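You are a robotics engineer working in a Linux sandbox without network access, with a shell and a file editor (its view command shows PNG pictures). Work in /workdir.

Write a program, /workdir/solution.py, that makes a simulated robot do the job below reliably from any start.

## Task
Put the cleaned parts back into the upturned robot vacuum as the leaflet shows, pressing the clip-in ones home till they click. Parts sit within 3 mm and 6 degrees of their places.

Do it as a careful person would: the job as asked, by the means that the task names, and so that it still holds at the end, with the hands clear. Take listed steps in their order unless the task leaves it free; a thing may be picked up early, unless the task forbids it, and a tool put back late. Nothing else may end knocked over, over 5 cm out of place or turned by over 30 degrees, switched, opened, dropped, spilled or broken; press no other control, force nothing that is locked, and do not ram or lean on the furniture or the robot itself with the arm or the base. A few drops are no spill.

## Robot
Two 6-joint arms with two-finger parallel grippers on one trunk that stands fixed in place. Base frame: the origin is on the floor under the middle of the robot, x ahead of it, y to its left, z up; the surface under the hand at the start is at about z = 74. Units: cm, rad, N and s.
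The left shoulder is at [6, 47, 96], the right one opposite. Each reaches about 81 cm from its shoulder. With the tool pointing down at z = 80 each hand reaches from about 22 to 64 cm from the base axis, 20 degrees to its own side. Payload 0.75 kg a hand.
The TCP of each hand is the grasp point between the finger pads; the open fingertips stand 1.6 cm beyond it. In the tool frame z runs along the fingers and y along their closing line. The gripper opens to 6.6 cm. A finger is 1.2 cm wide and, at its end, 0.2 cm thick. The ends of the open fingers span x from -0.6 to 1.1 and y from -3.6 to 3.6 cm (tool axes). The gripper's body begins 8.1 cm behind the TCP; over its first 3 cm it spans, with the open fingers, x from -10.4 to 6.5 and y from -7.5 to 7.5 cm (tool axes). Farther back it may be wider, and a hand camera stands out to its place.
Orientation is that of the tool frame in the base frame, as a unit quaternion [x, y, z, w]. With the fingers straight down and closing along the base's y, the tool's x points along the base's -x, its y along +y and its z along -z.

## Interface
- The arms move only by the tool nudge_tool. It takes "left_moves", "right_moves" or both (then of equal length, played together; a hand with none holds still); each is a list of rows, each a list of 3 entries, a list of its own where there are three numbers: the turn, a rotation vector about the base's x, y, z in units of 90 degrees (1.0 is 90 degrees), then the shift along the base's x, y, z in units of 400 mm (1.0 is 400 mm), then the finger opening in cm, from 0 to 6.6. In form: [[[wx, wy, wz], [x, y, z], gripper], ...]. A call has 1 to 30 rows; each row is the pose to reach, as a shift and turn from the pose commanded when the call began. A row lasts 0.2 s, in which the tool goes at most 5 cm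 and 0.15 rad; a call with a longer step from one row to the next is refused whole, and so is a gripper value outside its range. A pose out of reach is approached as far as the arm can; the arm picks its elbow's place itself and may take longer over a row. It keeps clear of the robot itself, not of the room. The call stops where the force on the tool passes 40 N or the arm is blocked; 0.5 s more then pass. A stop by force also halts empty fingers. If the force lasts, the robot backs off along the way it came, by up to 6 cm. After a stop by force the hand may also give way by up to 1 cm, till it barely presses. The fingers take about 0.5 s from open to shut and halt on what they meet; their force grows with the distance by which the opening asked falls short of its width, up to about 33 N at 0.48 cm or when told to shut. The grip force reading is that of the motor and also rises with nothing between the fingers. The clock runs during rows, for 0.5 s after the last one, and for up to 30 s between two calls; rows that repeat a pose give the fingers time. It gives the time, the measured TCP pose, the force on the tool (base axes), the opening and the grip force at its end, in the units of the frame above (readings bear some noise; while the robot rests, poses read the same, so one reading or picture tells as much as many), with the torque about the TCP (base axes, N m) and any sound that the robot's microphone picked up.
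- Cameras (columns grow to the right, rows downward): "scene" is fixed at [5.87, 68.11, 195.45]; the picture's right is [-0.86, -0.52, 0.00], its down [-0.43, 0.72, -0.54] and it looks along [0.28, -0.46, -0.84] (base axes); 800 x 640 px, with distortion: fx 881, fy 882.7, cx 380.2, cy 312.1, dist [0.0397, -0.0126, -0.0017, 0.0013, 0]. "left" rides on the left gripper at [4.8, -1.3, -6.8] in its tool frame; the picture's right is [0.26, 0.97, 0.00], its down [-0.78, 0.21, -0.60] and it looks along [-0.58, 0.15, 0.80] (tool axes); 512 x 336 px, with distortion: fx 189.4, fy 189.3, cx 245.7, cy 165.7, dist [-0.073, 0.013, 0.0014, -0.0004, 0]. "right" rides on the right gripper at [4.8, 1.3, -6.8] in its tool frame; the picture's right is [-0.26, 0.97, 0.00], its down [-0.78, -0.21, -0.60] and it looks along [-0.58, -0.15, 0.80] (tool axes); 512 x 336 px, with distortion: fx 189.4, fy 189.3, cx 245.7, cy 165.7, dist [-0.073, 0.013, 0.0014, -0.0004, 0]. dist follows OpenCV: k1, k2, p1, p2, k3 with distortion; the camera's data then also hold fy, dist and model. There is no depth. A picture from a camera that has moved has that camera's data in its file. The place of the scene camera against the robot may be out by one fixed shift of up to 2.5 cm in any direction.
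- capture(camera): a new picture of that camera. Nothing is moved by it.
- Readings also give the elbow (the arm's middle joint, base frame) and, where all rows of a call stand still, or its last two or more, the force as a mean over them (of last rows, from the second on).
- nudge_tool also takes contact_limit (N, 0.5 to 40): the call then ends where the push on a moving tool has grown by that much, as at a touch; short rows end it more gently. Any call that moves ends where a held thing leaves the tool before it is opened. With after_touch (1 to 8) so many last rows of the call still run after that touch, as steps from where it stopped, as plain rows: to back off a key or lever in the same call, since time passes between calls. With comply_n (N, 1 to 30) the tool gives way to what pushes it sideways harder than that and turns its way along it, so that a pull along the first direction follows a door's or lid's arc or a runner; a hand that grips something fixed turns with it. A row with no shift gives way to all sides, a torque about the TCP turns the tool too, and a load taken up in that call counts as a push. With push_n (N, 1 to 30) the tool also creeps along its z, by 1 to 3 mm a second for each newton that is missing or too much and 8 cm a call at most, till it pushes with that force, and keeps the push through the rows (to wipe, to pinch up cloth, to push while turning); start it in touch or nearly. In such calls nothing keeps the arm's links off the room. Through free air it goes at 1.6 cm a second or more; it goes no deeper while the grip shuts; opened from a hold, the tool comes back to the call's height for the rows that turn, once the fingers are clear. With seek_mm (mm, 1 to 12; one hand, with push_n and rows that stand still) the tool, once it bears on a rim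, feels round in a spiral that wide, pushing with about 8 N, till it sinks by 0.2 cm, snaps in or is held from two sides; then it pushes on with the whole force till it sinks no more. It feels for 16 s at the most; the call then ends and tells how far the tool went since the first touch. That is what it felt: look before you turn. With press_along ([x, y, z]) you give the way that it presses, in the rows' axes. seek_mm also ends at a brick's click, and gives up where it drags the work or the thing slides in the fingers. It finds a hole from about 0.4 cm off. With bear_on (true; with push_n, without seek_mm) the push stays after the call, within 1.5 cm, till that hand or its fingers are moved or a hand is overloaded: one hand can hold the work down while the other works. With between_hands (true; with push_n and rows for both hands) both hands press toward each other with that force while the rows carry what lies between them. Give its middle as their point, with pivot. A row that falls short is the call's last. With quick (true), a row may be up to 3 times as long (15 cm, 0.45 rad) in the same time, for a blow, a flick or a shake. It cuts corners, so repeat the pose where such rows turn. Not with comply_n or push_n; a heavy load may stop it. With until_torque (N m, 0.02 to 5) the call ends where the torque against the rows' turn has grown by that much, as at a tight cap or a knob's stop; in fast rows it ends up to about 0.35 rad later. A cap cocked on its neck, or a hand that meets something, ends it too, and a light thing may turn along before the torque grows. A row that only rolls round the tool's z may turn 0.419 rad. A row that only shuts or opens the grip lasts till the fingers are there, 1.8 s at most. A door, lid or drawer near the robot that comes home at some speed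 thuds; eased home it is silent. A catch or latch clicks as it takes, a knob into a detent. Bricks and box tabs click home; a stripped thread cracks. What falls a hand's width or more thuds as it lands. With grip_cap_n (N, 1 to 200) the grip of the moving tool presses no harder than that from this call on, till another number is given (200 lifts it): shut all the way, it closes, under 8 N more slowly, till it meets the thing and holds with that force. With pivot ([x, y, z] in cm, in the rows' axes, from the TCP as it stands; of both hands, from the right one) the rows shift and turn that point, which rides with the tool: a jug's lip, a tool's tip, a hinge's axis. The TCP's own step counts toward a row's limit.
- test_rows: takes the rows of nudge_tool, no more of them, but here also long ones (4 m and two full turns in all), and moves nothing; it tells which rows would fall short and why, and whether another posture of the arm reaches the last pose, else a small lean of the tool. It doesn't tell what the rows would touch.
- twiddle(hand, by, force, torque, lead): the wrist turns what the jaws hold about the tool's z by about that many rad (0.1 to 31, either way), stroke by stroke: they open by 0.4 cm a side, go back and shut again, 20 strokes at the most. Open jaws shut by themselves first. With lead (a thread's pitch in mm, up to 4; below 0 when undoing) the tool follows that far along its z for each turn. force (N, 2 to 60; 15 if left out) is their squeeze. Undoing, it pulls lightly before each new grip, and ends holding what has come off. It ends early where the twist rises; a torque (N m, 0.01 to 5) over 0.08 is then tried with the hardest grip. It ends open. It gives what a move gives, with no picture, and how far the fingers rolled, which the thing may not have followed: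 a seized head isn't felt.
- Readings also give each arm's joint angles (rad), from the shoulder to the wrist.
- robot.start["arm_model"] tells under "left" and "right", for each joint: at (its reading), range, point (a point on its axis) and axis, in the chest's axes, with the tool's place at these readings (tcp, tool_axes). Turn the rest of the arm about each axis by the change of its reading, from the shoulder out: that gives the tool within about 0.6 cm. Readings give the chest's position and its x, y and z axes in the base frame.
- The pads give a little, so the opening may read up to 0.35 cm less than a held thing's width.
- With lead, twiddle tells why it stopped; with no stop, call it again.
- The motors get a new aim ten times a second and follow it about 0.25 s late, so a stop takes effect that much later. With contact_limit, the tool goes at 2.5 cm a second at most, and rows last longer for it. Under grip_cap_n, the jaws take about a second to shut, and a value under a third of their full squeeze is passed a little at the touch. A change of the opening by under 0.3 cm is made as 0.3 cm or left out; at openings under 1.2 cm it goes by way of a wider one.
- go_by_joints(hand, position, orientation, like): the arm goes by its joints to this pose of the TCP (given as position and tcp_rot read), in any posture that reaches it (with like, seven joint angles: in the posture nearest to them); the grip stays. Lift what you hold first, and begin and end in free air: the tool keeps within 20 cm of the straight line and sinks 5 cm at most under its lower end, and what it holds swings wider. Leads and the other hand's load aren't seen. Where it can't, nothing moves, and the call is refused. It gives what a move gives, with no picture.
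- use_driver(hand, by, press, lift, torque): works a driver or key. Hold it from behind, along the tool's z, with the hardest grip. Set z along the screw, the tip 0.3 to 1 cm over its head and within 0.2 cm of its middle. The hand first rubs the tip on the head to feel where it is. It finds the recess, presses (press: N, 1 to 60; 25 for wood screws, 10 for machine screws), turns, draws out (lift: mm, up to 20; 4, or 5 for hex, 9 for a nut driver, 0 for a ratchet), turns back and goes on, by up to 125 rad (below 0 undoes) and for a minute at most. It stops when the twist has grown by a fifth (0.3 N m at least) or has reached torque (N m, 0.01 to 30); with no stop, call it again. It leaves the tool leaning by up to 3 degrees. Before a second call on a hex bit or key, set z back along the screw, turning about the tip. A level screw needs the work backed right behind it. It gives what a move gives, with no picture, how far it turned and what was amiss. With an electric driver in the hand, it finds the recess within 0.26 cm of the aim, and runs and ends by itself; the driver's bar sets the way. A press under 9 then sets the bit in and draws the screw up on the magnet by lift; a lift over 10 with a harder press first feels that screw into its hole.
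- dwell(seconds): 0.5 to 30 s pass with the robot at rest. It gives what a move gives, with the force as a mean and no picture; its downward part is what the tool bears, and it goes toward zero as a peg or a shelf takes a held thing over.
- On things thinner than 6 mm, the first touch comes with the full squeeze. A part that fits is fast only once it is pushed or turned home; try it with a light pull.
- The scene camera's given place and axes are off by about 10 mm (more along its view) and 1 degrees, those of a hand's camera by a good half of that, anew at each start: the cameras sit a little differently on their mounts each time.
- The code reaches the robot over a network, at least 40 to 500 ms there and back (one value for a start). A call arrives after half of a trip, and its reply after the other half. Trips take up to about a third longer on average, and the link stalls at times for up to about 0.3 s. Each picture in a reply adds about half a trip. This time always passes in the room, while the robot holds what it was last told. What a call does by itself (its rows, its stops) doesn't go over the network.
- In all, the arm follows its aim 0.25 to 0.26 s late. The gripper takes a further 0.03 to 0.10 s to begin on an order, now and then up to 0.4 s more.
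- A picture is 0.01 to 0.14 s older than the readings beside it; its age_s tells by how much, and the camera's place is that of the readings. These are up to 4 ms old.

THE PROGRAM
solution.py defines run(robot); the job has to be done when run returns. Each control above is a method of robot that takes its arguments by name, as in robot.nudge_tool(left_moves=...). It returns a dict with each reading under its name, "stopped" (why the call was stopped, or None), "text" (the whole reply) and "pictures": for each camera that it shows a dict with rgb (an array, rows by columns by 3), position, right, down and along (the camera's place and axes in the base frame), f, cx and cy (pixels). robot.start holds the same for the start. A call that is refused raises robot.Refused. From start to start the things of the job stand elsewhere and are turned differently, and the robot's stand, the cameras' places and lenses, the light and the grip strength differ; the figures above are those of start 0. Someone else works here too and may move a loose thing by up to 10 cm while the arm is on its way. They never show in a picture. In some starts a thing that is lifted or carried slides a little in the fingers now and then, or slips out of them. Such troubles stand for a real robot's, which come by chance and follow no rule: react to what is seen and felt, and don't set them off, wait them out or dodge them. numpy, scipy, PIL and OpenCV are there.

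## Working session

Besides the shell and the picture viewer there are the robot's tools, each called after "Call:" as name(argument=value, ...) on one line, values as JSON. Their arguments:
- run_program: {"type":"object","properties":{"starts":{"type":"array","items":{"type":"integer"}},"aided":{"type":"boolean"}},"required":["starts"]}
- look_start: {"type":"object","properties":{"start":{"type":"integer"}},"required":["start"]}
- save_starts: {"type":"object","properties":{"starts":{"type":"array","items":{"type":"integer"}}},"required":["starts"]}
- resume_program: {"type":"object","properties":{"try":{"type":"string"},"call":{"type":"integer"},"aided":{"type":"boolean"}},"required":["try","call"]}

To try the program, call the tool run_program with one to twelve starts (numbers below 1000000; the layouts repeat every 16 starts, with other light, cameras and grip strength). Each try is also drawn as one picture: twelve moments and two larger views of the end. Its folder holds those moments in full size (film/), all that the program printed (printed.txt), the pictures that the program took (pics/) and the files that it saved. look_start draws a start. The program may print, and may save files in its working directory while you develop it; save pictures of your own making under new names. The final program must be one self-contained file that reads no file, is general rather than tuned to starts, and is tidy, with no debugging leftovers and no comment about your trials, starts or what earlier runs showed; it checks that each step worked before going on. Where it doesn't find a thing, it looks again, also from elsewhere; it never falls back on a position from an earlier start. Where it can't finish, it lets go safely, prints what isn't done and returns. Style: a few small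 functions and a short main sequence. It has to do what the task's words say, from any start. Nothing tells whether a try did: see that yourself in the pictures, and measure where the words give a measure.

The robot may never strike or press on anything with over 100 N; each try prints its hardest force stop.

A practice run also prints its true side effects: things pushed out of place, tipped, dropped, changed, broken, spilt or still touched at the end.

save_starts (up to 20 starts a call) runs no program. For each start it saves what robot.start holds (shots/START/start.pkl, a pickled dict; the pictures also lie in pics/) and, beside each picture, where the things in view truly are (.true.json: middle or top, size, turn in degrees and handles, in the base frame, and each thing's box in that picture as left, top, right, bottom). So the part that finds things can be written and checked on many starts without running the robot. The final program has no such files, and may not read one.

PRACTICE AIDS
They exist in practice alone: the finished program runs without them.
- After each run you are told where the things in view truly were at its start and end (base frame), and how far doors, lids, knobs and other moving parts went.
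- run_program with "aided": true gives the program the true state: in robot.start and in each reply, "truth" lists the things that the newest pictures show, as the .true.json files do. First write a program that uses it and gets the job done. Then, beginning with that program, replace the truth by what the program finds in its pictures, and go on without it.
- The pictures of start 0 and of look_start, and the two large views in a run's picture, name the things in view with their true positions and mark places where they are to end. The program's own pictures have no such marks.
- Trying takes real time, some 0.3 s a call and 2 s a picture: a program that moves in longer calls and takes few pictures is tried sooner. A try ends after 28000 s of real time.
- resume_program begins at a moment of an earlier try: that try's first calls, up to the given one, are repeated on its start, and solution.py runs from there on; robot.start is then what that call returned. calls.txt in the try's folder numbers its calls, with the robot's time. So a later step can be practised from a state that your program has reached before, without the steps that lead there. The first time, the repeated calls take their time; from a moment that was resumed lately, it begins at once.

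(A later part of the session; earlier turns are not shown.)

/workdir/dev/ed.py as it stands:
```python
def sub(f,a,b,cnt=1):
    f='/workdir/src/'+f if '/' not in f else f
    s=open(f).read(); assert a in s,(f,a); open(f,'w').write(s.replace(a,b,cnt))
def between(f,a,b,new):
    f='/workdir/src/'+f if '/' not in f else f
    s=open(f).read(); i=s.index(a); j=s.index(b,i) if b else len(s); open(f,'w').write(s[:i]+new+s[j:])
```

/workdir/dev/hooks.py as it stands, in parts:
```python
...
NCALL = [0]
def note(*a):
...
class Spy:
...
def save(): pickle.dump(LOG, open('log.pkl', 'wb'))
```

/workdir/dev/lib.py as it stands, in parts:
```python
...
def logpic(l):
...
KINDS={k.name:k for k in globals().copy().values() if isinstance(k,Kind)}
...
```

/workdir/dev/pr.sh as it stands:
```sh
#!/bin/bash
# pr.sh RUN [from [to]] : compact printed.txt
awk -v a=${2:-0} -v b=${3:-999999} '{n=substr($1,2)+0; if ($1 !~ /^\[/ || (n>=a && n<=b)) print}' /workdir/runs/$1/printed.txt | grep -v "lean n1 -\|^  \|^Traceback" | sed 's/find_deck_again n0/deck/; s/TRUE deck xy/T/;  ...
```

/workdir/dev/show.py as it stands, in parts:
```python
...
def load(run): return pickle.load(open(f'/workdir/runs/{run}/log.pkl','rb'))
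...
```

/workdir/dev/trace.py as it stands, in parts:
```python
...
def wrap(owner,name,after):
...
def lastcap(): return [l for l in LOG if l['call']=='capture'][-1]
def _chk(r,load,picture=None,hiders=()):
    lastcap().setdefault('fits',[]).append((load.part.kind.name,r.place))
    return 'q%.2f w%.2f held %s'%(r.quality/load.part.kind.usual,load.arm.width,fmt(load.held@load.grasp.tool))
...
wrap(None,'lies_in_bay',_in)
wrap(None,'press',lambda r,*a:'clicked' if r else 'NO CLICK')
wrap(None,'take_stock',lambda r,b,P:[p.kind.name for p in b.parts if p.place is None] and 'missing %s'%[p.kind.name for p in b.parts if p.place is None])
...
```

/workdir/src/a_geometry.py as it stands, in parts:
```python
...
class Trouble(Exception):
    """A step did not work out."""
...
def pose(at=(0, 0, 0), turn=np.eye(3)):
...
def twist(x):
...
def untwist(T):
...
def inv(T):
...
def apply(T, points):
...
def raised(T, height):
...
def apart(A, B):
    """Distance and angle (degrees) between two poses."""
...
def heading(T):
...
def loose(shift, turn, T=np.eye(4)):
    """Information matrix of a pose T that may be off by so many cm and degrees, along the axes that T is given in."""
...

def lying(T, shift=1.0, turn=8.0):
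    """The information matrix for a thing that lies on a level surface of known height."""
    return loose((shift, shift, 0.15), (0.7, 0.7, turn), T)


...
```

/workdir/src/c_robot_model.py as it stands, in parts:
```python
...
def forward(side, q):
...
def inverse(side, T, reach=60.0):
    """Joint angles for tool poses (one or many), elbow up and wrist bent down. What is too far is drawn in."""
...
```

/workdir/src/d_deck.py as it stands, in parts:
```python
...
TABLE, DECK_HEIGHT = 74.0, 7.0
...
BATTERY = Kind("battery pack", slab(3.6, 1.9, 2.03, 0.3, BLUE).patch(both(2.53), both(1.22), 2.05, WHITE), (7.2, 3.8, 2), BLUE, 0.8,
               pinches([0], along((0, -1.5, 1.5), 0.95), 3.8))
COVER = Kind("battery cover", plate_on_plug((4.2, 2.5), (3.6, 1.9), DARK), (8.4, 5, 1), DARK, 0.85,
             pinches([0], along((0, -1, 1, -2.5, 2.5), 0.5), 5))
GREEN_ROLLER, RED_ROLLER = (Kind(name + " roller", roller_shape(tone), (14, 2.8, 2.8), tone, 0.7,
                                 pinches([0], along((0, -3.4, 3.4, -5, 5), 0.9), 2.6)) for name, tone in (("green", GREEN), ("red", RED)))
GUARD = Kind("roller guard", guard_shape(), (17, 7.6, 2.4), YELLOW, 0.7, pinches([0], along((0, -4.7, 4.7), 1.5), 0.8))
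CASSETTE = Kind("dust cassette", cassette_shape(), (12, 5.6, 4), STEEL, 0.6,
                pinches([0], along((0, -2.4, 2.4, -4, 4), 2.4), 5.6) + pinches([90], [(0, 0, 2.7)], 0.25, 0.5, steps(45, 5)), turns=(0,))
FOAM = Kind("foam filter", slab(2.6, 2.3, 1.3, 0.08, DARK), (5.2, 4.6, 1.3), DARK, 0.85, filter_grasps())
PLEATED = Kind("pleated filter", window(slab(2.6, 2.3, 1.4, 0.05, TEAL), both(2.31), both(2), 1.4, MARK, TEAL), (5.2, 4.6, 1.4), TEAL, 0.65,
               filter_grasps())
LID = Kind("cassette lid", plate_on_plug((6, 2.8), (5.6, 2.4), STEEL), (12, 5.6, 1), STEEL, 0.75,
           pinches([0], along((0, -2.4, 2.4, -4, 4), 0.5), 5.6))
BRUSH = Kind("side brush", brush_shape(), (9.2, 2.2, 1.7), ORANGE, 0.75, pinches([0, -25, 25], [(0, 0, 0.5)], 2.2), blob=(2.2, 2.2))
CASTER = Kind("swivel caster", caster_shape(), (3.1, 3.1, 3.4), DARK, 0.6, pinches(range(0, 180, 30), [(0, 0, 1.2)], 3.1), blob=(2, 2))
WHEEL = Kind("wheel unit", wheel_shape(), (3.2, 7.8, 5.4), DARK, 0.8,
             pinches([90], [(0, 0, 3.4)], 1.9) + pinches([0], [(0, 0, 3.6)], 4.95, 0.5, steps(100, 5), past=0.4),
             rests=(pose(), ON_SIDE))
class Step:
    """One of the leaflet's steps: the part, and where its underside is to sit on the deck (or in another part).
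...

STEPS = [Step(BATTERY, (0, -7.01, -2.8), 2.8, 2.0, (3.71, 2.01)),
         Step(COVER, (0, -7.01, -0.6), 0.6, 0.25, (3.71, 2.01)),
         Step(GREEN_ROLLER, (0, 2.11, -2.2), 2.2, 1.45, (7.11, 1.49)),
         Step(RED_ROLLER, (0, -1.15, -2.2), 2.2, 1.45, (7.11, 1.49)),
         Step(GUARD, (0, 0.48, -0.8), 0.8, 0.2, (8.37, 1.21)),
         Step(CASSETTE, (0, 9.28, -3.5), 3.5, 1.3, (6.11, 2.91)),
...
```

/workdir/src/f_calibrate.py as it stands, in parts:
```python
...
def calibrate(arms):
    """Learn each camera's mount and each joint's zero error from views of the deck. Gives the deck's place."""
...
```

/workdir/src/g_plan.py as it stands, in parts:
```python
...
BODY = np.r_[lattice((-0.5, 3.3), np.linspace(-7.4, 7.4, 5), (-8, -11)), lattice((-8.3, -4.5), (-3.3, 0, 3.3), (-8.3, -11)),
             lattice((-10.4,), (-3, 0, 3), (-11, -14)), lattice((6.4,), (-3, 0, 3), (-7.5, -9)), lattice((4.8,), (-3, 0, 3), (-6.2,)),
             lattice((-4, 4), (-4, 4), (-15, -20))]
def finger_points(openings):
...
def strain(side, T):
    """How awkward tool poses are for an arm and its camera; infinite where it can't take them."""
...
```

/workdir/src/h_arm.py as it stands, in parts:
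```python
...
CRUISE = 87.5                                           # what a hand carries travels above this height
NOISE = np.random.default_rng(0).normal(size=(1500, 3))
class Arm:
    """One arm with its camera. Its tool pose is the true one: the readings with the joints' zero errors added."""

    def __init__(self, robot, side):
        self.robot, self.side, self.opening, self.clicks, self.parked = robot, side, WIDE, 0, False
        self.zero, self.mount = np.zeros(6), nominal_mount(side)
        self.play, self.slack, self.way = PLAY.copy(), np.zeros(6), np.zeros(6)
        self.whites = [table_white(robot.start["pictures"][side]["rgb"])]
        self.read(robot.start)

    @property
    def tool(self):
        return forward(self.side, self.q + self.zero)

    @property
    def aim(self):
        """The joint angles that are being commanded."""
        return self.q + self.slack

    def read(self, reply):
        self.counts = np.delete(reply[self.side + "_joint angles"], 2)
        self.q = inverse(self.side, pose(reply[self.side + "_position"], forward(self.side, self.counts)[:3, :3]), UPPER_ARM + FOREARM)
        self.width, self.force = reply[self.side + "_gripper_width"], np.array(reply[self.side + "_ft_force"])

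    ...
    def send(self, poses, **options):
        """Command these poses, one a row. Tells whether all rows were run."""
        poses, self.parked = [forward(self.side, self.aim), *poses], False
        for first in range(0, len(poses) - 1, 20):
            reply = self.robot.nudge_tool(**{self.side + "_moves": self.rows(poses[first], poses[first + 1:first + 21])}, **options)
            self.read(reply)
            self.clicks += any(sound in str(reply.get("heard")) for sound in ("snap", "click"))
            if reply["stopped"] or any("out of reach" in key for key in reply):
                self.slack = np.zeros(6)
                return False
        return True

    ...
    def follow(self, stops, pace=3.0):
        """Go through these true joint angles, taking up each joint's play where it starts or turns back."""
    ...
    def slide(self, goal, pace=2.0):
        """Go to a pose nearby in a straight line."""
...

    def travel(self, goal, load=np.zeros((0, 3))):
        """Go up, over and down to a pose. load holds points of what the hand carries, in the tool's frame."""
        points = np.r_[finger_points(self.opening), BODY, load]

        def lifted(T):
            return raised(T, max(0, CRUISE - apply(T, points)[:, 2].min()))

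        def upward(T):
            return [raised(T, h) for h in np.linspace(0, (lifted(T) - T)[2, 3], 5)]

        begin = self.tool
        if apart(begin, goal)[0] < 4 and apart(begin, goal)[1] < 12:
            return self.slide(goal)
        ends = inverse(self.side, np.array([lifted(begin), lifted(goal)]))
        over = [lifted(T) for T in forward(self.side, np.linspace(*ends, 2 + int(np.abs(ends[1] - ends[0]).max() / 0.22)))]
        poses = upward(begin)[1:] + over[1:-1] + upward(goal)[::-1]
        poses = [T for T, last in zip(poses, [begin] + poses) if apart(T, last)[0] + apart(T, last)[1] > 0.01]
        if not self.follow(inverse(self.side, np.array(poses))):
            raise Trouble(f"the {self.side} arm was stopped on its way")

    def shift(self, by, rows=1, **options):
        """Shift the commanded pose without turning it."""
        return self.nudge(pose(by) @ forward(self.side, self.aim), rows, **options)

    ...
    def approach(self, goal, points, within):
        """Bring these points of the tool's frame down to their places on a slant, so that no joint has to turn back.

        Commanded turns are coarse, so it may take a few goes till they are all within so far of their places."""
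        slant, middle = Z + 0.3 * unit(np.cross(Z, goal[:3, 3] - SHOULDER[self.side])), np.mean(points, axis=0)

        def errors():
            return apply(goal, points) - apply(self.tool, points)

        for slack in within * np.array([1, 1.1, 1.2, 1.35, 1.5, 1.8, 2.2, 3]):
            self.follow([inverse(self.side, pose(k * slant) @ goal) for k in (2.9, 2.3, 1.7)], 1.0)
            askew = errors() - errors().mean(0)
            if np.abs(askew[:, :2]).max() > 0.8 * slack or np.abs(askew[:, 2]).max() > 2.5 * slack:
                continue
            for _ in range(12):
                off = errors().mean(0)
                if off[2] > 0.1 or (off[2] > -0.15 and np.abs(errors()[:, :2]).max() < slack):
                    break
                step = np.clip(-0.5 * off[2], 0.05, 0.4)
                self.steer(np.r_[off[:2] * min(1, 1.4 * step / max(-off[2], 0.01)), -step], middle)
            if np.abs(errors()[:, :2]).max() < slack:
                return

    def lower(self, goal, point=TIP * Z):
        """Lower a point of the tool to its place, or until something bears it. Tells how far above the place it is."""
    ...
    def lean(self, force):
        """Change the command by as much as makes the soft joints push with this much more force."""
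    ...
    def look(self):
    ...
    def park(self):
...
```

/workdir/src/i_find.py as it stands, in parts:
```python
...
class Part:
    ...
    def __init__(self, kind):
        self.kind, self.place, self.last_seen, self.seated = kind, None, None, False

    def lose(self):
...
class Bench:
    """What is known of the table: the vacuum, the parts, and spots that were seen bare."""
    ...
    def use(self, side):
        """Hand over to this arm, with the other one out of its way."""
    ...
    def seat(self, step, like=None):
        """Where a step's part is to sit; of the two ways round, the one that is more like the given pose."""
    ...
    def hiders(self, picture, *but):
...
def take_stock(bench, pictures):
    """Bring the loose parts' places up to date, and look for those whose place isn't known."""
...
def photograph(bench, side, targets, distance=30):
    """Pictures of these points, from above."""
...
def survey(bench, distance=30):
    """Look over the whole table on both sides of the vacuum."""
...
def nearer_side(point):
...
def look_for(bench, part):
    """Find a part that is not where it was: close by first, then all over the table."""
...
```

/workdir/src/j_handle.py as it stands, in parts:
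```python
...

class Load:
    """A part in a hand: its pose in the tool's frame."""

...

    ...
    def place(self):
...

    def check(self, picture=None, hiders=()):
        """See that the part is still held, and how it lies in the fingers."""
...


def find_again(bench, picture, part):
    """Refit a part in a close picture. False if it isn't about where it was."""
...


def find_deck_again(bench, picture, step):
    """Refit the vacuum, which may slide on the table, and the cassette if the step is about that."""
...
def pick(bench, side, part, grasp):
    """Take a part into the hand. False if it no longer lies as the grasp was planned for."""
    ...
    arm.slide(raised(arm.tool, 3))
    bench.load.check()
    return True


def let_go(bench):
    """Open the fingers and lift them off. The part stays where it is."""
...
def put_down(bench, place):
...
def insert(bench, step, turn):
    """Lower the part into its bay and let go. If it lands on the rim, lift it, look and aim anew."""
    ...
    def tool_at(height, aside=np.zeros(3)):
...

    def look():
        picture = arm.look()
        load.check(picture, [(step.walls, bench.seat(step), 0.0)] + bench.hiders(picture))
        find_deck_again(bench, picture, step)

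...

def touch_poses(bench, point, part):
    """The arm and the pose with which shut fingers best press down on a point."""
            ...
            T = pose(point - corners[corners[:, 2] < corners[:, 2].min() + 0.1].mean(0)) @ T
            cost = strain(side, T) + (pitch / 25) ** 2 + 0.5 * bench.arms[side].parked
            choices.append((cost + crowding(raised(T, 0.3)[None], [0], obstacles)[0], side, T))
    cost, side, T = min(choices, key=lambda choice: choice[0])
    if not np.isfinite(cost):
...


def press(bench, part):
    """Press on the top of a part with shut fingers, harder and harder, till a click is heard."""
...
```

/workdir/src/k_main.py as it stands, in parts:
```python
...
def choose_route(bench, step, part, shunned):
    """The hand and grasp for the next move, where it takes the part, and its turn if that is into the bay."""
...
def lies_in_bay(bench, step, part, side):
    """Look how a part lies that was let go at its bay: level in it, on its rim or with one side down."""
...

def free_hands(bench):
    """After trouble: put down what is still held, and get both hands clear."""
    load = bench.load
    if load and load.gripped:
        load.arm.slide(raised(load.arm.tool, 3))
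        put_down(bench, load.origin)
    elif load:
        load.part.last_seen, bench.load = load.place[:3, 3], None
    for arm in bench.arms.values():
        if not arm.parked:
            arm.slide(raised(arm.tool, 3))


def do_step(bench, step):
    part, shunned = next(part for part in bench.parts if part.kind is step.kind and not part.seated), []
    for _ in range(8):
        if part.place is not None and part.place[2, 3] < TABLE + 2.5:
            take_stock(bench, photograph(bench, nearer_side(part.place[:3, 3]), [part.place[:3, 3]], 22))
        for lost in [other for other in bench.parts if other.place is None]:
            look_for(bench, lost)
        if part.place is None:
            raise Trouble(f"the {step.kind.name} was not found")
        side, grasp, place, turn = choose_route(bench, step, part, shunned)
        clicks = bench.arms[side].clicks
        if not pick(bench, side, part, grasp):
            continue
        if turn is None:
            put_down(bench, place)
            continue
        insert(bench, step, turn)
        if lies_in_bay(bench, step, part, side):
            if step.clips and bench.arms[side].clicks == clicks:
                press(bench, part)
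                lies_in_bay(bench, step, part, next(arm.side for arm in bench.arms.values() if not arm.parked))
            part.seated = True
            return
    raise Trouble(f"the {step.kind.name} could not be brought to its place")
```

View /workdir/start0/pics/000_scene.png

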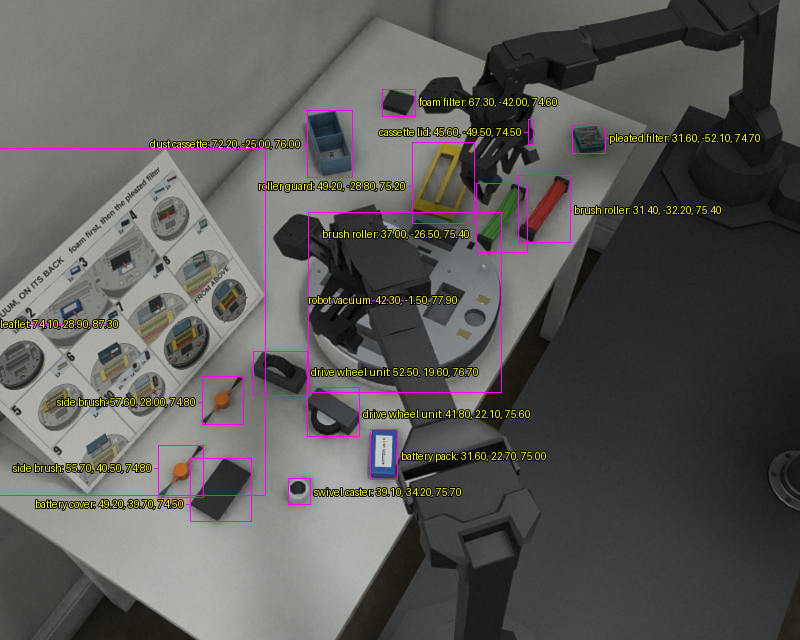

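```bash
cd /workdir; dev/pr.sh 013_start3 60 2000 | head -120
```

```text
[98] choose_route n0 battery pack right w3.8 tilt -15/-15 turn 180 from [30. 9.] to [ 34. -13.]
[109] approach n6 [-0.04 0.02 0.08] rot [-0.2 -0.2 -0.6]
[114] lower n5 above -0.09 off [ 0.13 -0.09] rot [-0.7 0.2 -0.5] F [-5.6 -9.8 1.3]
[117] chk q1.05 w3.74 held [-0.15 0.0 -0.09] [-0.0 -0.4 -0.8]
[120] chk q1.02 w3.74 held [-0.13 0.01 -0.15] [-0.7 0.0 -0.3]
[120] deck q0.76 a306 d [0. 0. 0.] | rel [-0.08 -0.15 6.46] [-0.2 -0.6 -0.9] T [ 0. -7.2] foot 3.6 yaw 0 tilt 0
[122] chk q1.00 w3.74 held [-0.1 0.0 -0.17] [-1.2 0.0 -0.4]
[122] deck q0.77 a236 d [-0.01 -0.03 -0.02] | rel [0.06 -0.03 3.64] [-0.6 0.0 0.3] T [ 0.1 -7. ] foot 0.8 yaw 1 tilt 0
[128] approach n6 [-0. -0.04 0.03] rot [-0.5 0.3 0. ]
[132] lower n4 above -0.02 off [ 0.02 -0.06] rot [-0.2 0.1 0.1] F [-0.9 -1. 1.9]
[133] chk q1.02 w3.74 held [-0.14 -0.01 -0.14] [-1.1 0.0 -0.5]
[133] deck q0.75 a202 d [ 0.02 -0. 0.03] | rel [0.01 0.03 2.12] [-0.0 -0.3 0.2] T [ 0.1 -7. ] foot -0.7 yaw 1 tilt 1
[138] deck q0.80 a473 d [ 0.01 0.05 -0.01]
[138] lies_in_bay n2 True [0.13 -0.26 -0.36] [-1.1 -1.5 0.3] T [ 0.1 -6.9] foot -2.8 yaw 0 tilt 0 vac [40.8, -12.5] -90.0
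[145] approach n6 [-0.02 -0.11 0.04] rot [-0.3 0.4 -0.4]
[148] lower n3 above 1.28 off [-0.02 -0.08] rot [-0.2 0.3 -0.3] F [-1.7 -4.4 10.7]
[157] lean n1 28.0 tip [ 34.62 -12.4 80.36] F [-1.1 -2. 8.4]
[158] press n20 NO CLICK
[160] deck q0.81 a495 d [ 0. -0.03 -0.02]
[160] lies_in_bay n2 True [0.24 -0.25 -0.38] [-2.7 -3.4 0.5] T [ 0. -6.9] foot -2.8 yaw 0 tilt 0 vac [40.7, -12.5] -90.0
[163] choose_route n0 battery cover left w5.0 tilt 30/30 turn 0 from [40. 38.] to [ 34. -13.]
[172] approach n7 [-0.06 0.01 0.09] rot [-0.2 -0.7 0.2]
[175] lower n3 above -0.07 off [-0.07 0.04] rot [-0.2 -0.9 0.1] F [ 1.4 -0.9 2.1]
[178] chk q1.16 w4.88 held [-0.02 0.03 -0.14] [0.8 0.6 0.7]
[181] chk q0.99 w4.88 held [-0.03 0.03 -0.14] [0.8 0.6 0.7]
[181] deck q0.81 a174 d [ 0.03 -0.04 0.05] | rel [-0.27 0.2 2.21] [-2.1 3.0 -0.4] T [-0.1 -6.8] foot 1.3 yaw 0 tilt 4
[183] chk q0.90 w4.88 held [-0.15 -0.09 -0.23] [-0.8 4.0 -1.8]
[183] deck q0.78 a134 d [ 0.01 -0.02 -0.03] | rel [-0.24 0.18 0.88] [-2.9 -2.8 1.5] T [-0.1 -6.9] foot 0.2 yaw 0 tilt 1
[190] approach n7 [-0.02 -0.02 0.11] rot [-0.6 -0.2 0.4]
[195] lower n5 above 0.29 off [0.14 0. ] rot [-1.1 -0.3 0. ] F [-1.7 0.7 3.3]
[196] chk q1.00 w4.88 held [-0.21 -0.05 -0.19] [-0.4 6.0 -0.7]
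[196] deck q0.80 a128 d [0.01 0.02 0.03] | rel [0.02 0.1 0.5] [1.2 -3.2 -0.8] T [ 0.2 -7. ] foot -0.3 yaw -1 tilt 3
[198] chk q1.03 w4.88 held [-0.18 -0.02 -0.16] [0.0 5.1 -0.1]
[198] deck q0.81 a149 d [-0.01 -0. -0.03] | rel [-0.52 0.02 0.43] [0.2 2.2 -0.3] T [-0.4 -7. ] foot -0.5 yaw 0 tilt 4
[211] approach n13 [-0.02 0.05 -0.19] rot [-0. -0.1 -0.3]
[215] lower n4 above 0.05 off [0.04 0.02] rot [-0.5 -0.2 -0.5] F [ 1.2 -3. 5.3]
[216] chk q1.01 w4.88 held [-0.25 -0.05 -0.18] [-0.3 7.8 -0.6]
[216] deck q0.79 a131 d [-0. 0. 0.01] | rel [0.01 0.06 0.42] [-0.3 -3.1 -0.2] T [ 0.1 -7. ] foot -0.3 yaw -1 tilt 1
[218] chk q0.92 w4.88 held [-0.29 -0.08 -0.21] [-0.8 8.8 -1.4]
[218] deck q0.81 a164 d [ 0.02 -0.01 0.03] | rel [-0.11 -0.07 1.15] [-0.8 -0.4 0.2] T [ 0. -7.1] foot 0.2 yaw -1 tilt 3
[226] approach n8 [ 0.01 0.04 -0.25] rot [-0.2 0.2 0.5]
[229] lower n3 above 0.04 off [0.01 0.02] rot [-0.4 0.2 0.6] F [ 0.9 -1.3 5. ]
[230] chk q1.06 w4.88 held [-0.22 -0.01 -0.14] [0.1 6.9 0.2]
[230] deck q0.81 a145 d [-0.03 -0. -0.02] | rel [-0.0 0.03 0.33] [1.4 1.5 -0.5] T [ 0.1 -7. ] foot -0.5 yaw 0 tilt 3
[236] deck q0.82 a468 d [-0.01 0.03 -0.03]
[236] lies_in_bay n3 True [-0.03 -0.0 0.1] [-0.0 -0.1 -0.9] T [ 0. -7.] foot -0.5 yaw 0 tilt 0 vac [40.7, -12.5] -90.0
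[247] approach n7 [ 0.02 -0.03 0.01] rot [-0.3 0.1 -0.4]
[251] lower n4 above 0.88 off [0.07 0.01] rot [-0. -0.1 -0.5] F [-1.2 -0.2 7.7]
[255] HEARD snap F [ 1.8  2.5 17.4]
[256] lean n1 14.0 tip [ 34.41 -12.48 81.53] F [0.9 1.2 5.2]
[257] press n21 clicked
[259] deck q0.84 a439 d [-0.03 0.01 0. ]
[259] lies_in_bay n2 True [0.02 -0.0 -0.0] [0.2 -0.4 -0.8] T [ 0.1 -7. ] foot -0.6 yaw 0 tilt 0 vac [40.7, -12.5] -90.0
[261] choose_route n0 green roller right w2.6 tilt -15/-15 turn 0 from [ 30. -42.] to [ 43. -13.]
[270] approach n6 [-0.05 -0. 0.05] rot [-0.3 0. -0.3]
[278] lower n8 above -0.01 off [-0.03 -0.01] rot [-0.2 0.1 -0.2] F [0.2 0.1 2.5]
[281] chk q1.08 w2.54 held [-0.0 -0.0 0.09] [0.4 -0.1 -0.4]
[285] chk q0.90 w2.54 held [0.01 0.02 0.04] [0.6 0.0 -0.3]
[285] deck q0.79 a251 d [ 0. -0.04 0.01] | rel [0.23 -0.29 3.6] [-1.8 -2.1 0.1] T [0.2 1.9] foot 1.1 yaw -179 tilt 3
[287] chk q0.88 w2.54 held [0.17 0.1 -0.01] [4.0 5.1 1.0]
[287] deck q0.76 a233 d [ 0.01 -0.02 -0.01] | rel [0.57 0.13 2.56] [2.8 -5.1 -2.2] T [0.1 2.1] foot 0.6 yaw -180 tilt 1
[294] approach n7 [0.01 0. 0.09] rot [ 0.2 -0.6 -0.5]
[298] lower n4 above 0.02 off [0.01 0.02] rot [-0.1 -0.1 -0.6] F [-1.2 -0.9 1.3]
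[299] chk q0.99 w2.54 held [0.16 0.22 -0.34] [3.0 1.6 0.1]
[299] deck q0.76 a203 d [ 0. 0.02 -0.02] | rel [-0.06 -0.22 2.05] [-0.7 3.5 0.5] T [-0.3 2. ] foot -1.1 yaw -178 tilt 6
[301] chk q0.92 w2.54 held [0.41 0.38 -0.93] [1.8 3.6 0.8]
[301] deck q0.77 a220 d [ 0.02 -0. 0.03] | rel [0.65 -0.03 3.26] [-1.7 -2.1 -0.3] T [-0.2 2.3] foot 0.1 yaw -179 tilt 4
[344] approach n43 [ 0.03 0.04 -0.08] rot [-1.5 1.4 -0. ]
[346] lower n2 above 0.49 off [0.04 0.06] rot [-1.1 0.9 -0.2] F [3.3 4.5 3.5]
[347] chk q0.80 w2.57 held [-0.12 0.28 -0.78] [0.5 16.5 3.8]
[347] deck q0.74 a219 d [-0.98 0.09 -0.03] | rel [1.03 0.07 1.78] [-2.7 -14.1 -1.0] T [0.2 2.3] foot -1.5 yaw -178 tilt 6
[349] chk q0.76 w2.57 held [-0.07 0.32 -0.91] [-0.8 15.6 3.5]
[349] deck q0.70 a206 d [0.02 0. 0.01] | rel [0.81 -0.09 3.0] [-1.8 0.2 0.3] T [0.2 2.3] foot -0.3 yaw -178 tilt 7
[426] approach n77 [0.04 0.13 0.28] rot [ 1.3 -0.2 1.8]
[428] lower n2 above 0.83 off [0.06 0.12] rot [ 1.7 -0.6 1.8] F [ 0.2 2.4 14.1]
[429] chk q0.72 w2.54 held [-0.07 0.37 -1.1] [-4.1 17.5 3.5]
[429] deck q0.68 a202 d [-0.71 0.22 -0. ] | rel [0.77 -0.38 2.83] [-2.3 -0.4 2.7] T [-0.1 2.1] foot -0.4 yaw -176 tilt 10
[431] chk q0.70 w2.54 held [-0.14 0.43 -1.12] [-3.6 17.2 2.8]
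[431] deck q0.67 a195 d [-0.02 0.02 -0. ] | rel [0.72 -0.32 2.73] [0.5 -0.5 1.3] T [-0.1 2.2] foot -0.5 yaw -177 tilt 13
[511] approach n80 [ 0.07 -0.04 -0.07] rot [-1.7 1.4 -3.1]
[513] lower n2 above 0.47 off [ 0.05 -0.04] rot [-1.8 1.5 -3. ] F [ 0.5 -4.8 3.4]
[514] chk q0.72 w2.54 held [-0.32 0.3 -0.81] [-1.3 13.6 0.2]
[514] deck q0.65 a195 d [-0.66 0.43 0.02] | rel [0.28 -0.26 2.45] [1.8 1.6 -1.7] T [-0.1 2.2] foot -0.8 yaw 178 tilt 14
[516] chk q0.79 w2.54 held [-0.03 0.35 -0.95] [1.3 15.7 0.5]
[516] deck q0.69 a198 d [-0.02 0.01 -0.01] | rel [0.67 -0.07 2.54] [1.9 -2.6 -0.9] T [-0.2 2.3] foot -0.5 yaw -180 tilt 11
[523] approach n7 [ 0. -0.05 0.14] rot [-0.1 0.1 0. ]
[525] lower n2 above 0.73 off [0.06 0.01] rot [ 0.1 0.1 -0. ] F [-3. -0.5 6.2]
[526] chk q0.67 w2.54 held [0.24 0.37 -0.61] [1.7 11.9 0.6]
[526] deck q0.71 a196 d [-0.17 -0.06 0. ] | rel [0.08 -0.05 2.48] [0.2 4.0 -0.6] T [-0.6 2.2] foot -0.4 yaw -179 tilt 10
[528] chk q0.60 w2.54 held [-0.17 0.48 -1.16] [-0.5 10.2 -1.2]
[528] deck q0.76 a207 d [ 0.01 -0. -0.01] | rel [-0.37 -0.43 3.9] [-1.0 1.8 3.3] T [-0.9 2.2] foot 0.1 yaw -178 tilt 10
[591] approach n63 [-0.06 0.07 0.1 ] rot [ 0.4 0.1 -0.1]
[593] lower n2 above 0.64 off [-0.05 0.08] rot [ 0.6 0.2 -0. ] F [-4.8 -2. 9.3]
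[594] chk q0.77 w2.54 held [-0.22 0.21 -0.49] [4.6 7.7 -0.5]
[594] deck q0.68 a201 d [0.28 0.36 0.01] | rel [-0.74 0.15 2.16] [4.4 3.1 -2.4] T [-0.8 2.2] foot -0.9 yaw 178 tilt 11
[596] chk q0.92 w2.54 held [-0.28 0.18 -0.17] [9.0 6.0 -2.0]
[596] deck q0.75 a223 d [-0.01 -0.03 0.01] | rel [0.02 0.69 2.27] [5.1 1.4 -0.1] T [0.1 2.6] foot -0.2 yaw -180 tilt 6
[602] approach n6 [-0.01 -0.01 0.07] rot [-0.5 1. -0.2]
[605] lower n3 above -0.06 off [-0.04 -0.01] rot [-0.7 1.2 -0.2] F [-3.5 -2.5 0.8]
[606] chk q0.88 w2.54 held [-0.26 0.22 -0.22] [9.6 6.0 -2.0]
[606] deck q0.78 a211 d [ 0.01 0. -0.02] | rel [-0.06 0.01 1.94] [-0.7 -0.6 -0.5] T [-0.1 2.1] foot -0.4 yaw -180 tilt 1
[611] deck q0.77 a336 d [-0.01 0.17 -0.02]
[611] lies_in_bay n2 False [-0.46 0.09 2.1] [21.3 -0.9 -0.1] T [0. 2.2] foot -2.2 yaw -180 tilt 0 vac [41.9, -10.3] -90.0
<run_path>.Trouble: no way was found to bring the green roller to its place
[611] END cpu 21.174034468
```

```bash
cd /workdir/dev; cat > t_slip.py <<'EOF'
from lib import *
PADS=pose((0.3,0,1.2))
def hinged(T, shift, turn):
    R=T[:3,:3]; A=np.kron(np.eye(2),R); A[:3,3:]=np.cross(T[:3,3],R.T).T
    return A.T@loose(shift,turn)@A
def run(name):
    L=load(name); held=None; kindname=None; deck=None
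    for l in L:
        if l['call']=='nudge_tool':
            s=l.get('side'); 
            if s and l['args'][s+'_moves'][-1][2]>0.1: held=None
        if l['call']!='capture' or 'fits' not in l or l['w']>6.3: continue
        f=[(n,T) for n,T in l['fits'] if n!='deck']; d=[T for n,T in l['fits'] if n=='deck']
        if not f: continue
        kind=KINDS[f[0][0]]; p=logpic(l); tool=l['tool']
        step=next(s for s in STEPS if s.kind is kind)
        hid=[(step.walls,d[0]@step.seat,0.0)] if d else []
        if held is None: held=inv(tool)@f[0][1]; print('--',name,kind.name,l['n'])
        def fit(x,z,tip,shift,turn,reaches):
            h=PADS@twist(np.r_[x,0,z,0,tip,0])@inv(PADS)@held
            return p.fit(kind.shape,tool@h,hinged(inv(PADS)@h,shift,turn),hid,reaches)
        h0=fit(0,0,0,0.015,0.15,(2,2))
        h1=[fit(x,z,t,(0.25,0.02,0.25),(0.3,5,0.3),(10,6,3,2)) for x,z,t in [(0,0,0),(0,0,.15),(0,0,-.15),(0,.6,0),(.6,0,0),(-.6,0,0)]]
        b=max(h1,key=lambda f:f.quality)
        def dv(f): x=untwist(inv(PADS)@inv(tool)@f.place@inv(held)@PADS); return '%5.2f %5.2f %5.1f'%(x[0],x[2],np.degrees(x[4]))
        c=[t for t in p.truth if t['name'].split()[-1]==kind.name.split()[-1]]
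        P=tool@held; cen=apply(P,kind.size*Z/2)
        tr=''
        if c:
            t=min(c,key=lambda t:np.linalg.norm(np.array(t['centre'])-cen)); tr='dc %s tilt %s/%.0f'%((np.array(t['centre'])-cen).round(1),t['tilt'],np.degrees(np.arccos(P[2,2])))
        print(l['n'],'z%.1f'%(P[2,3]-81),'H0 %.2f a%.0f | first %.2f %s | best %.2f %s'%(h0.quality/kind.usual,h0.amount,h1[0].quality/kind.usual,dv(h1[0]),b.quality/kind.usual,dv(b)),tr)
for n in sys.argv[1:]: run(n)
EOF
python3 t_slip.py 013_start3 013_start1 012_start3 2>&1 | cut -c1-130
```

```text
-- 013_start3 battery pack 117
117 z-4.6 H0 1.05 a101 | first 1.05  0.00 -0.00   0.0 | best 1.06 -0.01  0.01  -0.0 dc [-0.5  0.1 -0.1] tilt 0/0
120 z3.7 H0 1.00 a101 | first 1.02  0.03 -0.05   0.3 | best 1.02  0.03 -0.05   0.3 dc [-0.5  0.1 -0.1] tilt 0/1
122 z0.8 H0 0.97 a101 | first 1.00  0.05 -0.06   0.3 | best 1.00  0.05 -0.06   0.3 dc [-0.4  0.1 -0. ] tilt 0/1
133 z-0.7 H0 1.00 a88 | first 1.01 -0.00 -0.01   0.3 | best 1.01  0.02 -0.04   0.4 dc [-0.4  0.1 -0. ] tilt 1/1
-- 013_start3 battery cover 178
178 z-4.2 H0 1.16 a84 | first 1.16 -0.00 -0.00   0.0 | best 1.16  0.00  0.00  -0.0 dc [-0.6  0.1  0.1] tilt 1/1
181 z1.7 H0 0.99 a84 | first 0.99 -0.01 -0.01   0.0 | best 0.99 -0.01 -0.00  -0.0 dc [-0.5  0.1  0. ] tilt 4/4
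183 z0.2 H0 0.97 a84 | first 0.94 -0.01 -0.00   0.3 | best 0.94 -0.02 -0.00   0.4 dc [-0.5  0.2  0. ] tilt 1/1
196 z-0.1 H0 0.81 a83 | first 0.96 -0.07 -0.09   5.4 | best 0.96 -0.07 -0.09   5.4 dc [-0.5  0.1  0. ] tilt 3/4
198 z-0.2 H0 0.79 a84 | first 1.01 -0.05 -0.05   4.4 | best 1.01 -0.05 -0.05   4.4 dc [-0.4  0.2  0.1] tilt 4/7
216 z-0.2 H0 0.23 a84 | first 0.97 -0.07 -0.09   7.2 | best 0.98 -0.07 -0.10   7.2 dc [-0.5  0.2  0. ] tilt 1/4
218 z0.5 H0 0.22 a84 | first 0.95 -0.04 -0.02   5.5 | best 0.95 -0.04 -0.02   5.4 dc [-0.4  0.2  0. ] tilt 3/8
230 z-0.3 H0 0.27 a84 | first 1.05 -0.05 -0.05   6.4 | best 1.05 -0.05 -0.05   6.3 dc [-0.4  0.2  0.1] tilt 3/8
-- 013_start3 green roller 281
281 z-3.9 H0 1.08 a75 | first 1.08 -0.00  0.00   0.0 | best 1.08 -0.00  0.00   0.0 dc [-0.3  0.2 -0. ] tilt 0/0
285 z1.4 H0 0.88 a76 | first 0.89  0.01 -0.02   0.1 | best 0.89  0.01 -0.02   0.1 dc [-0.4  0.1  0. ] tilt 3/3
287 z0.6 H0 0.84 a76 | first 0.75  0.26 -0.23   4.0 | best 0.82 -0.02  0.03  -0.1 dc [-0.4  0.2 -0. ] tilt 1/1
299 z-0.4 H0 0.78 a75 | first 0.92  0.19 -0.37   1.6 | best 0.92  0.19 -0.37   1.6 dc [-0.4  0.2 -0. ] tilt 6/6
301 z0.4 H0 0.83 a75 | first 0.83 -0.02  0.04  -0.1 | best 0.83 -0.03  0.06  -0.1 dc [-0.5  0.2 -0. ] tilt 4/3
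347 z-0.4 H0 0.48 a66 | first 0.66  0.04  0.07   2.4 | best 0.66  0.04  0.07   2.4 dc [-0.4  0.1 -0.3] tilt 6/3
349 z1.0 H0 0.30 a71 | first 0.64  0.07 -0.04   7.8 | best 0.64  0.07 -0.01   7.8 dc [-0.3  0.2 -0.6] tilt 7/16
429 z0.8 H0 0.22 a67 | first 0.41  0.10  0.22   5.6 | best 0.58  0.06 -0.12  12.5 dc [-0.4  0.3 -0.7] tilt 10/18
431 z0.6 H0 0.18 a64 | first 0.39  0.27  0.30   7.5 | best 0.57  0.05 -0.09  12.8 dc [-0.4  0.3 -0.8] tilt 13/17
514 z0.3 H0 0.17 a62 | first 0.46  0.07 -0.11   9.6 | best 0.53 -0.01 -0.23  10.7 dc [-0.4  0.3 -0.6] tilt 14/16
516 z0.5 H0 0.30 a74 | first 0.37  0.15  0.19   4.5 | best 0.48  0.14 -0.19  12.0 dc [-0.4  0.3 -0.5] tilt 11/13
526 z0.7 H0 0.15 a73 | first 0.44  0.37  0.34   4.6 | best 0.46 -0.05 -0.13  11.1 dc [-0.5  0.3 -0.6] tilt 10/16
528 z1.2 H0 0.17 a75 | first 0.41 -0.13  0.10   8.2 | best 0.44 -0.13 -0.03  10.0 dc [-0.4  0.2 -0.6] tilt 10/12
594 z-0.1 H0 0.43 a74 | first 0.48 -0.04 -0.09   1.1 | best 0.54 -0.35 -0.29   3.7 dc [-0.4  0.1 -0.1] tilt 11/11
596 z0.1 H0 0.44 a65 | first 0.53  0.11 -0.24   3.7 | best 0.64 -0.03 -0.44   5.5 dc [-0.4  0.2 -0. ] tilt 6/8
606 z-0.2 H0 0.40 a68 | first 0.47  0.07 -0.18   3.5 | best 0.64 -0.05 -0.44   5.4 dc [-0.4  0.2 -0. ] tilt 1/11
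-- 013_start1 battery pack 120
120 z-4.6 H0 1.07 a94 | first 1.07  0.00 -0.00   0.0 | best 1.07  0.00 -0.00   0.0 dc [ 0.  -0.1 -0.1] tilt 1/1
122 z2.4 H0 1.06 a94 | first 1.06  0.01 -0.02   0.1 | best 1.06  0.01 -0.02   0.1 dc [-0.1  0.  -0.1] tilt 2/2
124 z0.5 H0 1.03 a94 | first 1.04  0.01 -0.00   0.1 | best 1.04  0.01  0.00   0.1 dc [-0.   0.  -0.2] tilt 0/0
135 z-0.5 H0 1.06 a81 | first 1.06 -0.03  0.04   0.2 | best 1.06 -0.03  0.04   0.2 dc [-0.  -0.  -0.2] tilt 0/0
-- 013_start1 battery cover 186
186 z-4.1 H0 1.15 a85 | first 1.15  0.00 -0.00  -0.0 | best 1.15  0.00 -0.00  -0.0 dc [ 0.1 -0.1  0. ] tilt 0/0
189 z1.5 H0 0.99 a85 | first 0.99 -0.01 -0.02   0.2 | best 0.99 -0.02 -0.02   0.3 dc [-0.1 -0.1 -0.1] tilt 3/2
191 z0.1 H0 0.93 a85 | first 0.94 -0.06 -0.10   2.4 | best 0.94 -0.06 -0.10   2.4 dc [-0.1 -0.   0. ] tilt 1/1
213 z0.1 H0 0.95 a85 | first 0.98 -0.05 -0.08   2.2 | best 0.98 -0.05 -0.08   2.3 dc [-0.1 -0.1 -0. ] tilt 3/3
215 z-0.1 H0 1.07 a85 | first 1.08 -0.01 -0.04   0.6 | best 1.09 -0.01 -0.04   0.5 dc [-0.1 -0.1  0. ] tilt 4/4
232 z-0.2 H0 1.00 a85 | first 1.04 -0.03 -0.07   1.3 | best 1.04 -0.03 -0.07   1.3 dc [-0.  -0.1 -0. ] tilt 1/1
-- 012_start3 battery pack 116
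116 z-5.4 H0 1.03 a106 | first 1.04  0.01 -0.01   0.0 | best 1.04  0.01 -0.01   0.0 dc [-0.5 -0.  -0.1] tilt 2/1
119 z4.2 H0 1.00 a107 | first 1.01  0.01 -0.02  -0.0 | best 1.01  0.01 -0.02  -0.1 dc [-0.4  0.1 -0. ] tilt 2/2
121 z0.8 H0 0.96 a107 | first 0.99  0.05 -0.06   0.3 | best 1.00  0.05 -0.06   0.3 dc [-0.4  0.1 -0. ] tilt 0/0
137 z-0.1 H0 0.95 a107 | first 0.98  0.05 -0.06   0.3 | best 0.98  0.05 -0.06   0.3 dc [-0.4  0.1 -0. ] tilt 1/1
139 z0.7 H0 0.95 a106 | first 0.95  0.04 -0.04   0.2 | best 0.96  0.04 -0.04   0.2 dc [-0.4  0.1 -0. ] tilt 1/1
150 z-0.4 H0 0.98 a101 | first 0.99  0.01 -0.02   0.2 | best 0.99  0.02 -0.03   0.2 dc [-0.4  0.   0. ] tilt 3/3
```

```bash
cd /workdir/dev; cat > e1.py <<'EOF'
from ed import *
sub('a_geometry.py','''def lying(T''','''def hinged(shift, turn, T):
    """Like loose, but the turns are about the origin of the frame that T is given in."""
    lever = np.eye(6)
    lever[:3, 3:] = np.cross(T[:3, 3] @ T[:3, :3], np.eye(3)).T
    return lever.T @ loose(shift, turn, T) @ lever


def lying(T''')
# ---- arm
between('h_arm.py','    def travel(','    def shift(','''    def path_to(self, goal, load):
        """Joint angles on the way up, over and down to a pose."""
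        points = np.r_[finger_points(self.opening), BODY, load]

        def lifted(T):
            return raised(T, max(0, CRUISE - apply(T, points)[:, 2].min()))

        def upward(T):
            return [raised(T, h) for h in np.linspace(0, (lifted(T) - T)[2, 3], 5)]

        ends = inverse(self.side, np.array([lifted(self.tool), lifted(goal)]), 58)
        over = [lifted(T) for T in forward(self.side, np.linspace(*ends, 2 + int(np.abs(ends[1] - ends[0]).max() / 0.22)))]
        poses = upward(self.tool)[1:] + over[1:-1] + upward(goal)[::-1]
        poses = [T for T, last in zip(poses, [self.tool] + poses) if sum(apart(T, last)) > 0.01]
        return [inverse(self.side, T, 58.3) for T in poses[:-1]] + [inverse(self.side, goal, 59.2)]

    def travel(self, goal, load=np.zeros((0, 3))):
        """Go to a pose over all that stands on the table. load holds points of what the hand carries, in the tool's frame."""
        for _ in range(3):
            far, turn = apart(self.tool, goal)
            if self.slide(goal) if far < 4 and turn < 12 else self.follow(self.path_to(goal, load)):
                return
            if self.stopped:
                break
        raise Trouble(f"the {self.side} arm was stopped on its way")

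''')
sub('h_arm.py','''        self.width, self.force =''','''        self.stopped = reply.get("stopped")
        self.width, self.force =''')
sub('h_arm.py','''if reply["stopped"] or any(''','''if self.stopped or any(''')
sub('h_arm.py','[1, 1.1, 1.2, 1.35, 1.5, 1.8, 2.2, 3]','[1, 1.15, 1.35, 1.7, 2.3, 9]')
sub('h_arm.py','''            askew = errors() - errors().mean(0)
''','''            askew, free = errors() - errors().mean(0), self.force[2]
''')
sub('h_arm.py','''                off = errors().mean(0)
                if off[2] > 0.1''','''                off = errors().mean(0)
                if self.force[2] > max(free, 2) + 6:
                    return
                if off[2] > 0.1''')
# ---- deck
between('d_deck.py','STEPS = [',None,'''STEPS = [Step(BATTERY, (0, -7.01, -2.8), 2.8, 2.0, (3.71, 2.01), clips=False),
         Step(COVER, (0, -7.01, -0.6), 0.6, 0.25, (3.71, 2.01)),
         Step(GREEN_ROLLER, (0, 2.11, -2.2), 2.2, 1.45, (7.11, 1.49), clips=False),
         Step(RED_ROLLER, (0, -1.15, -2.2), 2.2, 1.45, (7.11, 1.49), clips=False),
         Step(GUARD, (0, 0.48, -0.8), 0.8, 0.2, (8.37, 1.21)),
         Step(CASSETTE, (0, 9.28, -3.5), 3.5, 1.3, (6.11, 2.91)),
         Step(FOAM, (2.93, 0, 0.25), 3.75, 3.33, clips=False, within=CASSETTE),
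         Step(PLEATED, (2.93, 0, 1.55), 2.45, 2.03, clips=False, within=CASSETTE),
         Step(LID, (0, 0, 3.3), 0.7, 0.35, within=CASSETTE),
         Step(CASTER, (0, -12.4, -1.5), 1.5, 0.45, (1.66, 1.66)),
         *(Step(WHEEL, (x, 0.48, -3), 3, 0.3, (1.71, 4.01)) for x in (11.3, -11.3)),
         *(Step(BRUSH, (x, -9.69, 0), 0.88, 0.25) for x in (9.02, -9.02))]
''')
# ---- handling
between('j_handle.py','class Load:','    @property','''PADS = pose((0.3, 0, 1.2))      # where the fingers pinch, in the tool's frame


class Load:
    """A part in a hand: its pose in the tool's frame."""

    def __init__(self, arm, part, grasp):
        self.arm, self.part, self.grasp, self.origin = arm, part, grasp, part.place
        off = untwist(inv(arm.tool) @ part.place @ grasp.tool)
        self.held = twist(off * [1, 0, 1, 1, 1, 1]) @ inv(grasp.tool)
        part.lose()

''')
between('j_handle.py','    def check(','def find_again','''    def fit(self, picture, hiders, shift, turn, slip=np.zeros(6), reaches=(10, 6, 3, 2)):
        held = twist(slip) @ inv(PADS) @ self.held
        return picture.fit(self.part.kind.shape, self.arm.tool @ PADS @ held, hinged(shift, turn, held), hiders, reaches)

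    def check(self, picture, hiders=(), margin=0.05):
        """See that the part is still held. Take it as slid or tipped in the fingers if that fits better by a margin."""
        if not self.gripped:
            raise Trouble(f"the {self.part.kind.name} is not in the fingers")
        usual = self.part.kind.usual
        best = still = self.fit(picture, hiders, *((0.015, 0.15) if margin else ((0.2, 0.08, 0.2), (2.5, 2.5, 1.5))))
        for sag, tip in [(z, a) for z in (0, 0.6) for a in (0, -0.15, 0.15, -0.35, 0.35)]:
            slips = [self.fit(picture, hiders, (0.25, 0.03, 0.25), (1, 5, 0.5), np.r_[x, 0, sag, 0, tip, 0]) for x in (0, -0.6, 0.6)]
            best = max([best, *slips], key=lambda fit: fit.quality + (fit is still) * max(margin, 0.03) * usual)
            if best.quality > 0.8 * usual:
                break
        if best.quality > 0.45 * usual and not (margin and best is still):
            self.held = inv(self.arm.tool) @ best.place
        return best


''')
sub('j_handle.py','''    bench.load.check()
    return True''','''    picture = arm.look()
    bench.load.check(picture, bench.hiders(picture), 0)
    return True''')
sub('j_handle.py','''    load.check()
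    arm.approach''','''    load.check(arm.look())
    arm.approach''')
between('j_handle.py','    def look():','def touch_poses','''    def look(margin):
        picture = arm.look()
        load.check(picture, [(step.walls, bench.seat(step), 0.0)] + bench.hiders(picture), margin)
        find_deck_again(bench, picture, step)

    arm.travel(tool_at(step.rim + 2.5), load.points)
    for attempt in range(10):
        look(0.05)
        aside = 0.025 * min(attempt, 4) * NOISE[attempt] * [1, 1, 0]
        arm.approach(tool_at(step.rim + 0.3, aside), apply(load.held, underside), 0.075)
        tips = apply(inv(load.held), finger_points(arm.width)[:8])[:, 2].min()
        release = max(step.release, min(step.rim + 0.1 - tips, step.rim - 0.25))
        arm.lower(tool_at(release, aside), load.held[:3, 3])
        look(0.17)
        if apply(inv(bench.seat(step)) @ load.place, underside)[:, 2].max() < (release + step.rim) / 2 + 0.04:
            return let_go(bench)
        arm.shift(3.2 * Z, 3)
    raise Trouble(f"the {step.kind.name} does not go into its place")


''')
sub('j_handle.py','''            cost = strain(side, T) + (pitch / 25) ** 2 + 0.5 * bench.arms[side].parked
''','''            cost = strain(side, T) + (pitch / 25) ** 2 + 0.5 * bench.arms[side].parked
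            cost -= 8 * (part.kind is CASSETTE) * abs(T[:3, 0] @ part.place[:3, 0])     # across its thin dividing wall
''')
between('j_handle.py','def press(',None,'''def press(bench, step, part):
    """Feel with shut fingers how high a part lies at its bay, and press it home. Tells whether it is there."""
    part.place = bench.seat(step, part.place)
    point = apply(part.place, part.kind.size * Z)
    side, goal = touch_poses(bench, point, part)
    arm, tip = bench.use(side), apply(inv(goal), point)
    arm.opening, clicks, force = 0, arm.clicks, 0
    arm.travel(raised(goal, step.rim + 2))
    arm.approach(raised(goal, 0.6), [tip], 0.12)
    height = arm.lower(raised(goal, -0.8), tip) - 0.8
    most = 34 if step.clips and not part.clicked else 14 * (height > 0.3)
    while arm.clicks == clicks and height < 1 and force < 1.4 * most and np.linalg.norm(arm.force) < most:
        force = force + 3.5 if arm.lean(-3.5 * Z) else 0
    if force:
        arm.lean(force * Z)
        height = min(height, (apply(arm.tool, tip) - point)[2])
    arm.shift(3 * Z, 3)
    part.clicked |= arm.clicks > clicks
    return part.clicked if step.clips else -0.5 < height < 0.35
''')
sub('i_find.py','self.kind, self.place, self.last_seen, self.seated = kind, None, None, False','self.kind, self.place, self.last_seen, self.seated, self.clicked = kind, None, None, False, False')
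between('k_main.py','def free_hands',None,'''def free_hands(bench):
    """After trouble: get the hands clear, and put back what is still held."""
    for arm in bench.arms.values():
        if not arm.parked:
            arm.shift(3 * Z, 3)
    load = bench.load
    if load and load.gripped:
        put_down(bench, load.origin)
    elif load:
        load.part.last_seen, bench.load = load.place[:3, 3], None


def locate(bench, part):
    """Look where the part lies now, and for any other that has gone missing."""
    if part.place is not None and part.place[2, 3] < TABLE + 2.5:
        take_stock(bench, photograph(bench, nearer_side(part.place[:3, 3]), [part.place[:3, 3]], 22))
    for lost in [other for other in bench.parts if other.place is None]:
        look_for(bench, lost)
    if part.place is None:
        raise Trouble(f"the {part.kind.name} was not found")


def advance(bench, step, part, shunned):
    """Move the part once: into its bay, or to where it can be taken better. Tells whether it is home."""
    locate(bench, part)
    side, grasp, place, turn = choose_route(bench, step, part, shunned)
    shunned.append((side, grasp))
    clicks = bench.arms[side].clicks
    if not pick(bench, side, part, grasp):
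        shunned.pop()
        return False
    if turn is None:
        put_down(bench, place)
        shunned.pop()
        return False
    insert(bench, step, turn)
    part.clicked = bench.arms[side].clicks > clicks
    for _ in range(2):
        if press(bench, step, part):
            return True
        if not lies_in_bay(bench, step, part, side):
            raise Trouble(f"the {part.kind.name} lies askew")
    print(f"the {part.kind.name} lies in its place, but was not felt to go home")
    return True


def do_step(bench, step):
    part, shunned = next(part for part in bench.parts if part.kind is step.kind and not part.seated), []
    for _ in range(8):
        try:
            if advance(bench, step, part, shunned):
                part.seated = True
                return
        except Trouble as trouble:
            print(trouble)
            free_hands(bench)
    raise Trouble(f"the {step.kind.name} could not be brought to its place")
''')
sub('/workdir/dev/trace.py','def _chk(r,load,picture=None,hiders=()):','def _chk(r,load,picture=None,hiders=(),margin=0):')
sub('/workdir/dev/trace.py',"wrap(None,'press',lambda r,*a:'clicked' if r else 'NO CLICK')","wrap(None,'press',lambda r,b,step,part:('HOME' if r else 'NOT HOME')+' clicked %s'%part.clicked)")
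EOF
python3 e1.py; cat > exp5.py <<'EOF'
def run(robot):
    robot=Spy(robot); arms=[Arm(robot,s) for s in('left','right')]
    try:
        bench=Bench(arms,calibrate(arms)); note('deck',bench.deck[:3,3],heading(bench.deck)); pickle.dump((bench.deck,NCALL[0]),open('deck.pkl','wb'))
        survey(bench)
        for step in STEPS:
            try: do_step(bench,step)
            except Trouble as t: note('STEP FAILED',t)
            save()
        for arm in arms: arm.park()
    except Exception: traceback.print_exc(file=__import__('sys').stdout)
    finally: save(); note('END cpu',time.process_time())
EOF
cat > t1.py <<'EOF'
from lib import *
T=twist(np.r_[1,2,3,.3,.2,.5]); I=hinged((.1,.2,.3),(1,2,3),T)
x=np.r_[.001,.002,.0003,.0002,.0001,.0003]; y=untwist(inv(T)@twist(x)@T); print(y@I@y, x@loose((.1,.2,.3),(1,2,3))@x)
EOF
python3 t1.py; ./build.sh dev/hooks.py dev/trace.py dev/exp5.py
```

```text
0.00037335173477562377 0.00037334733337561656
1632 solution.py
```

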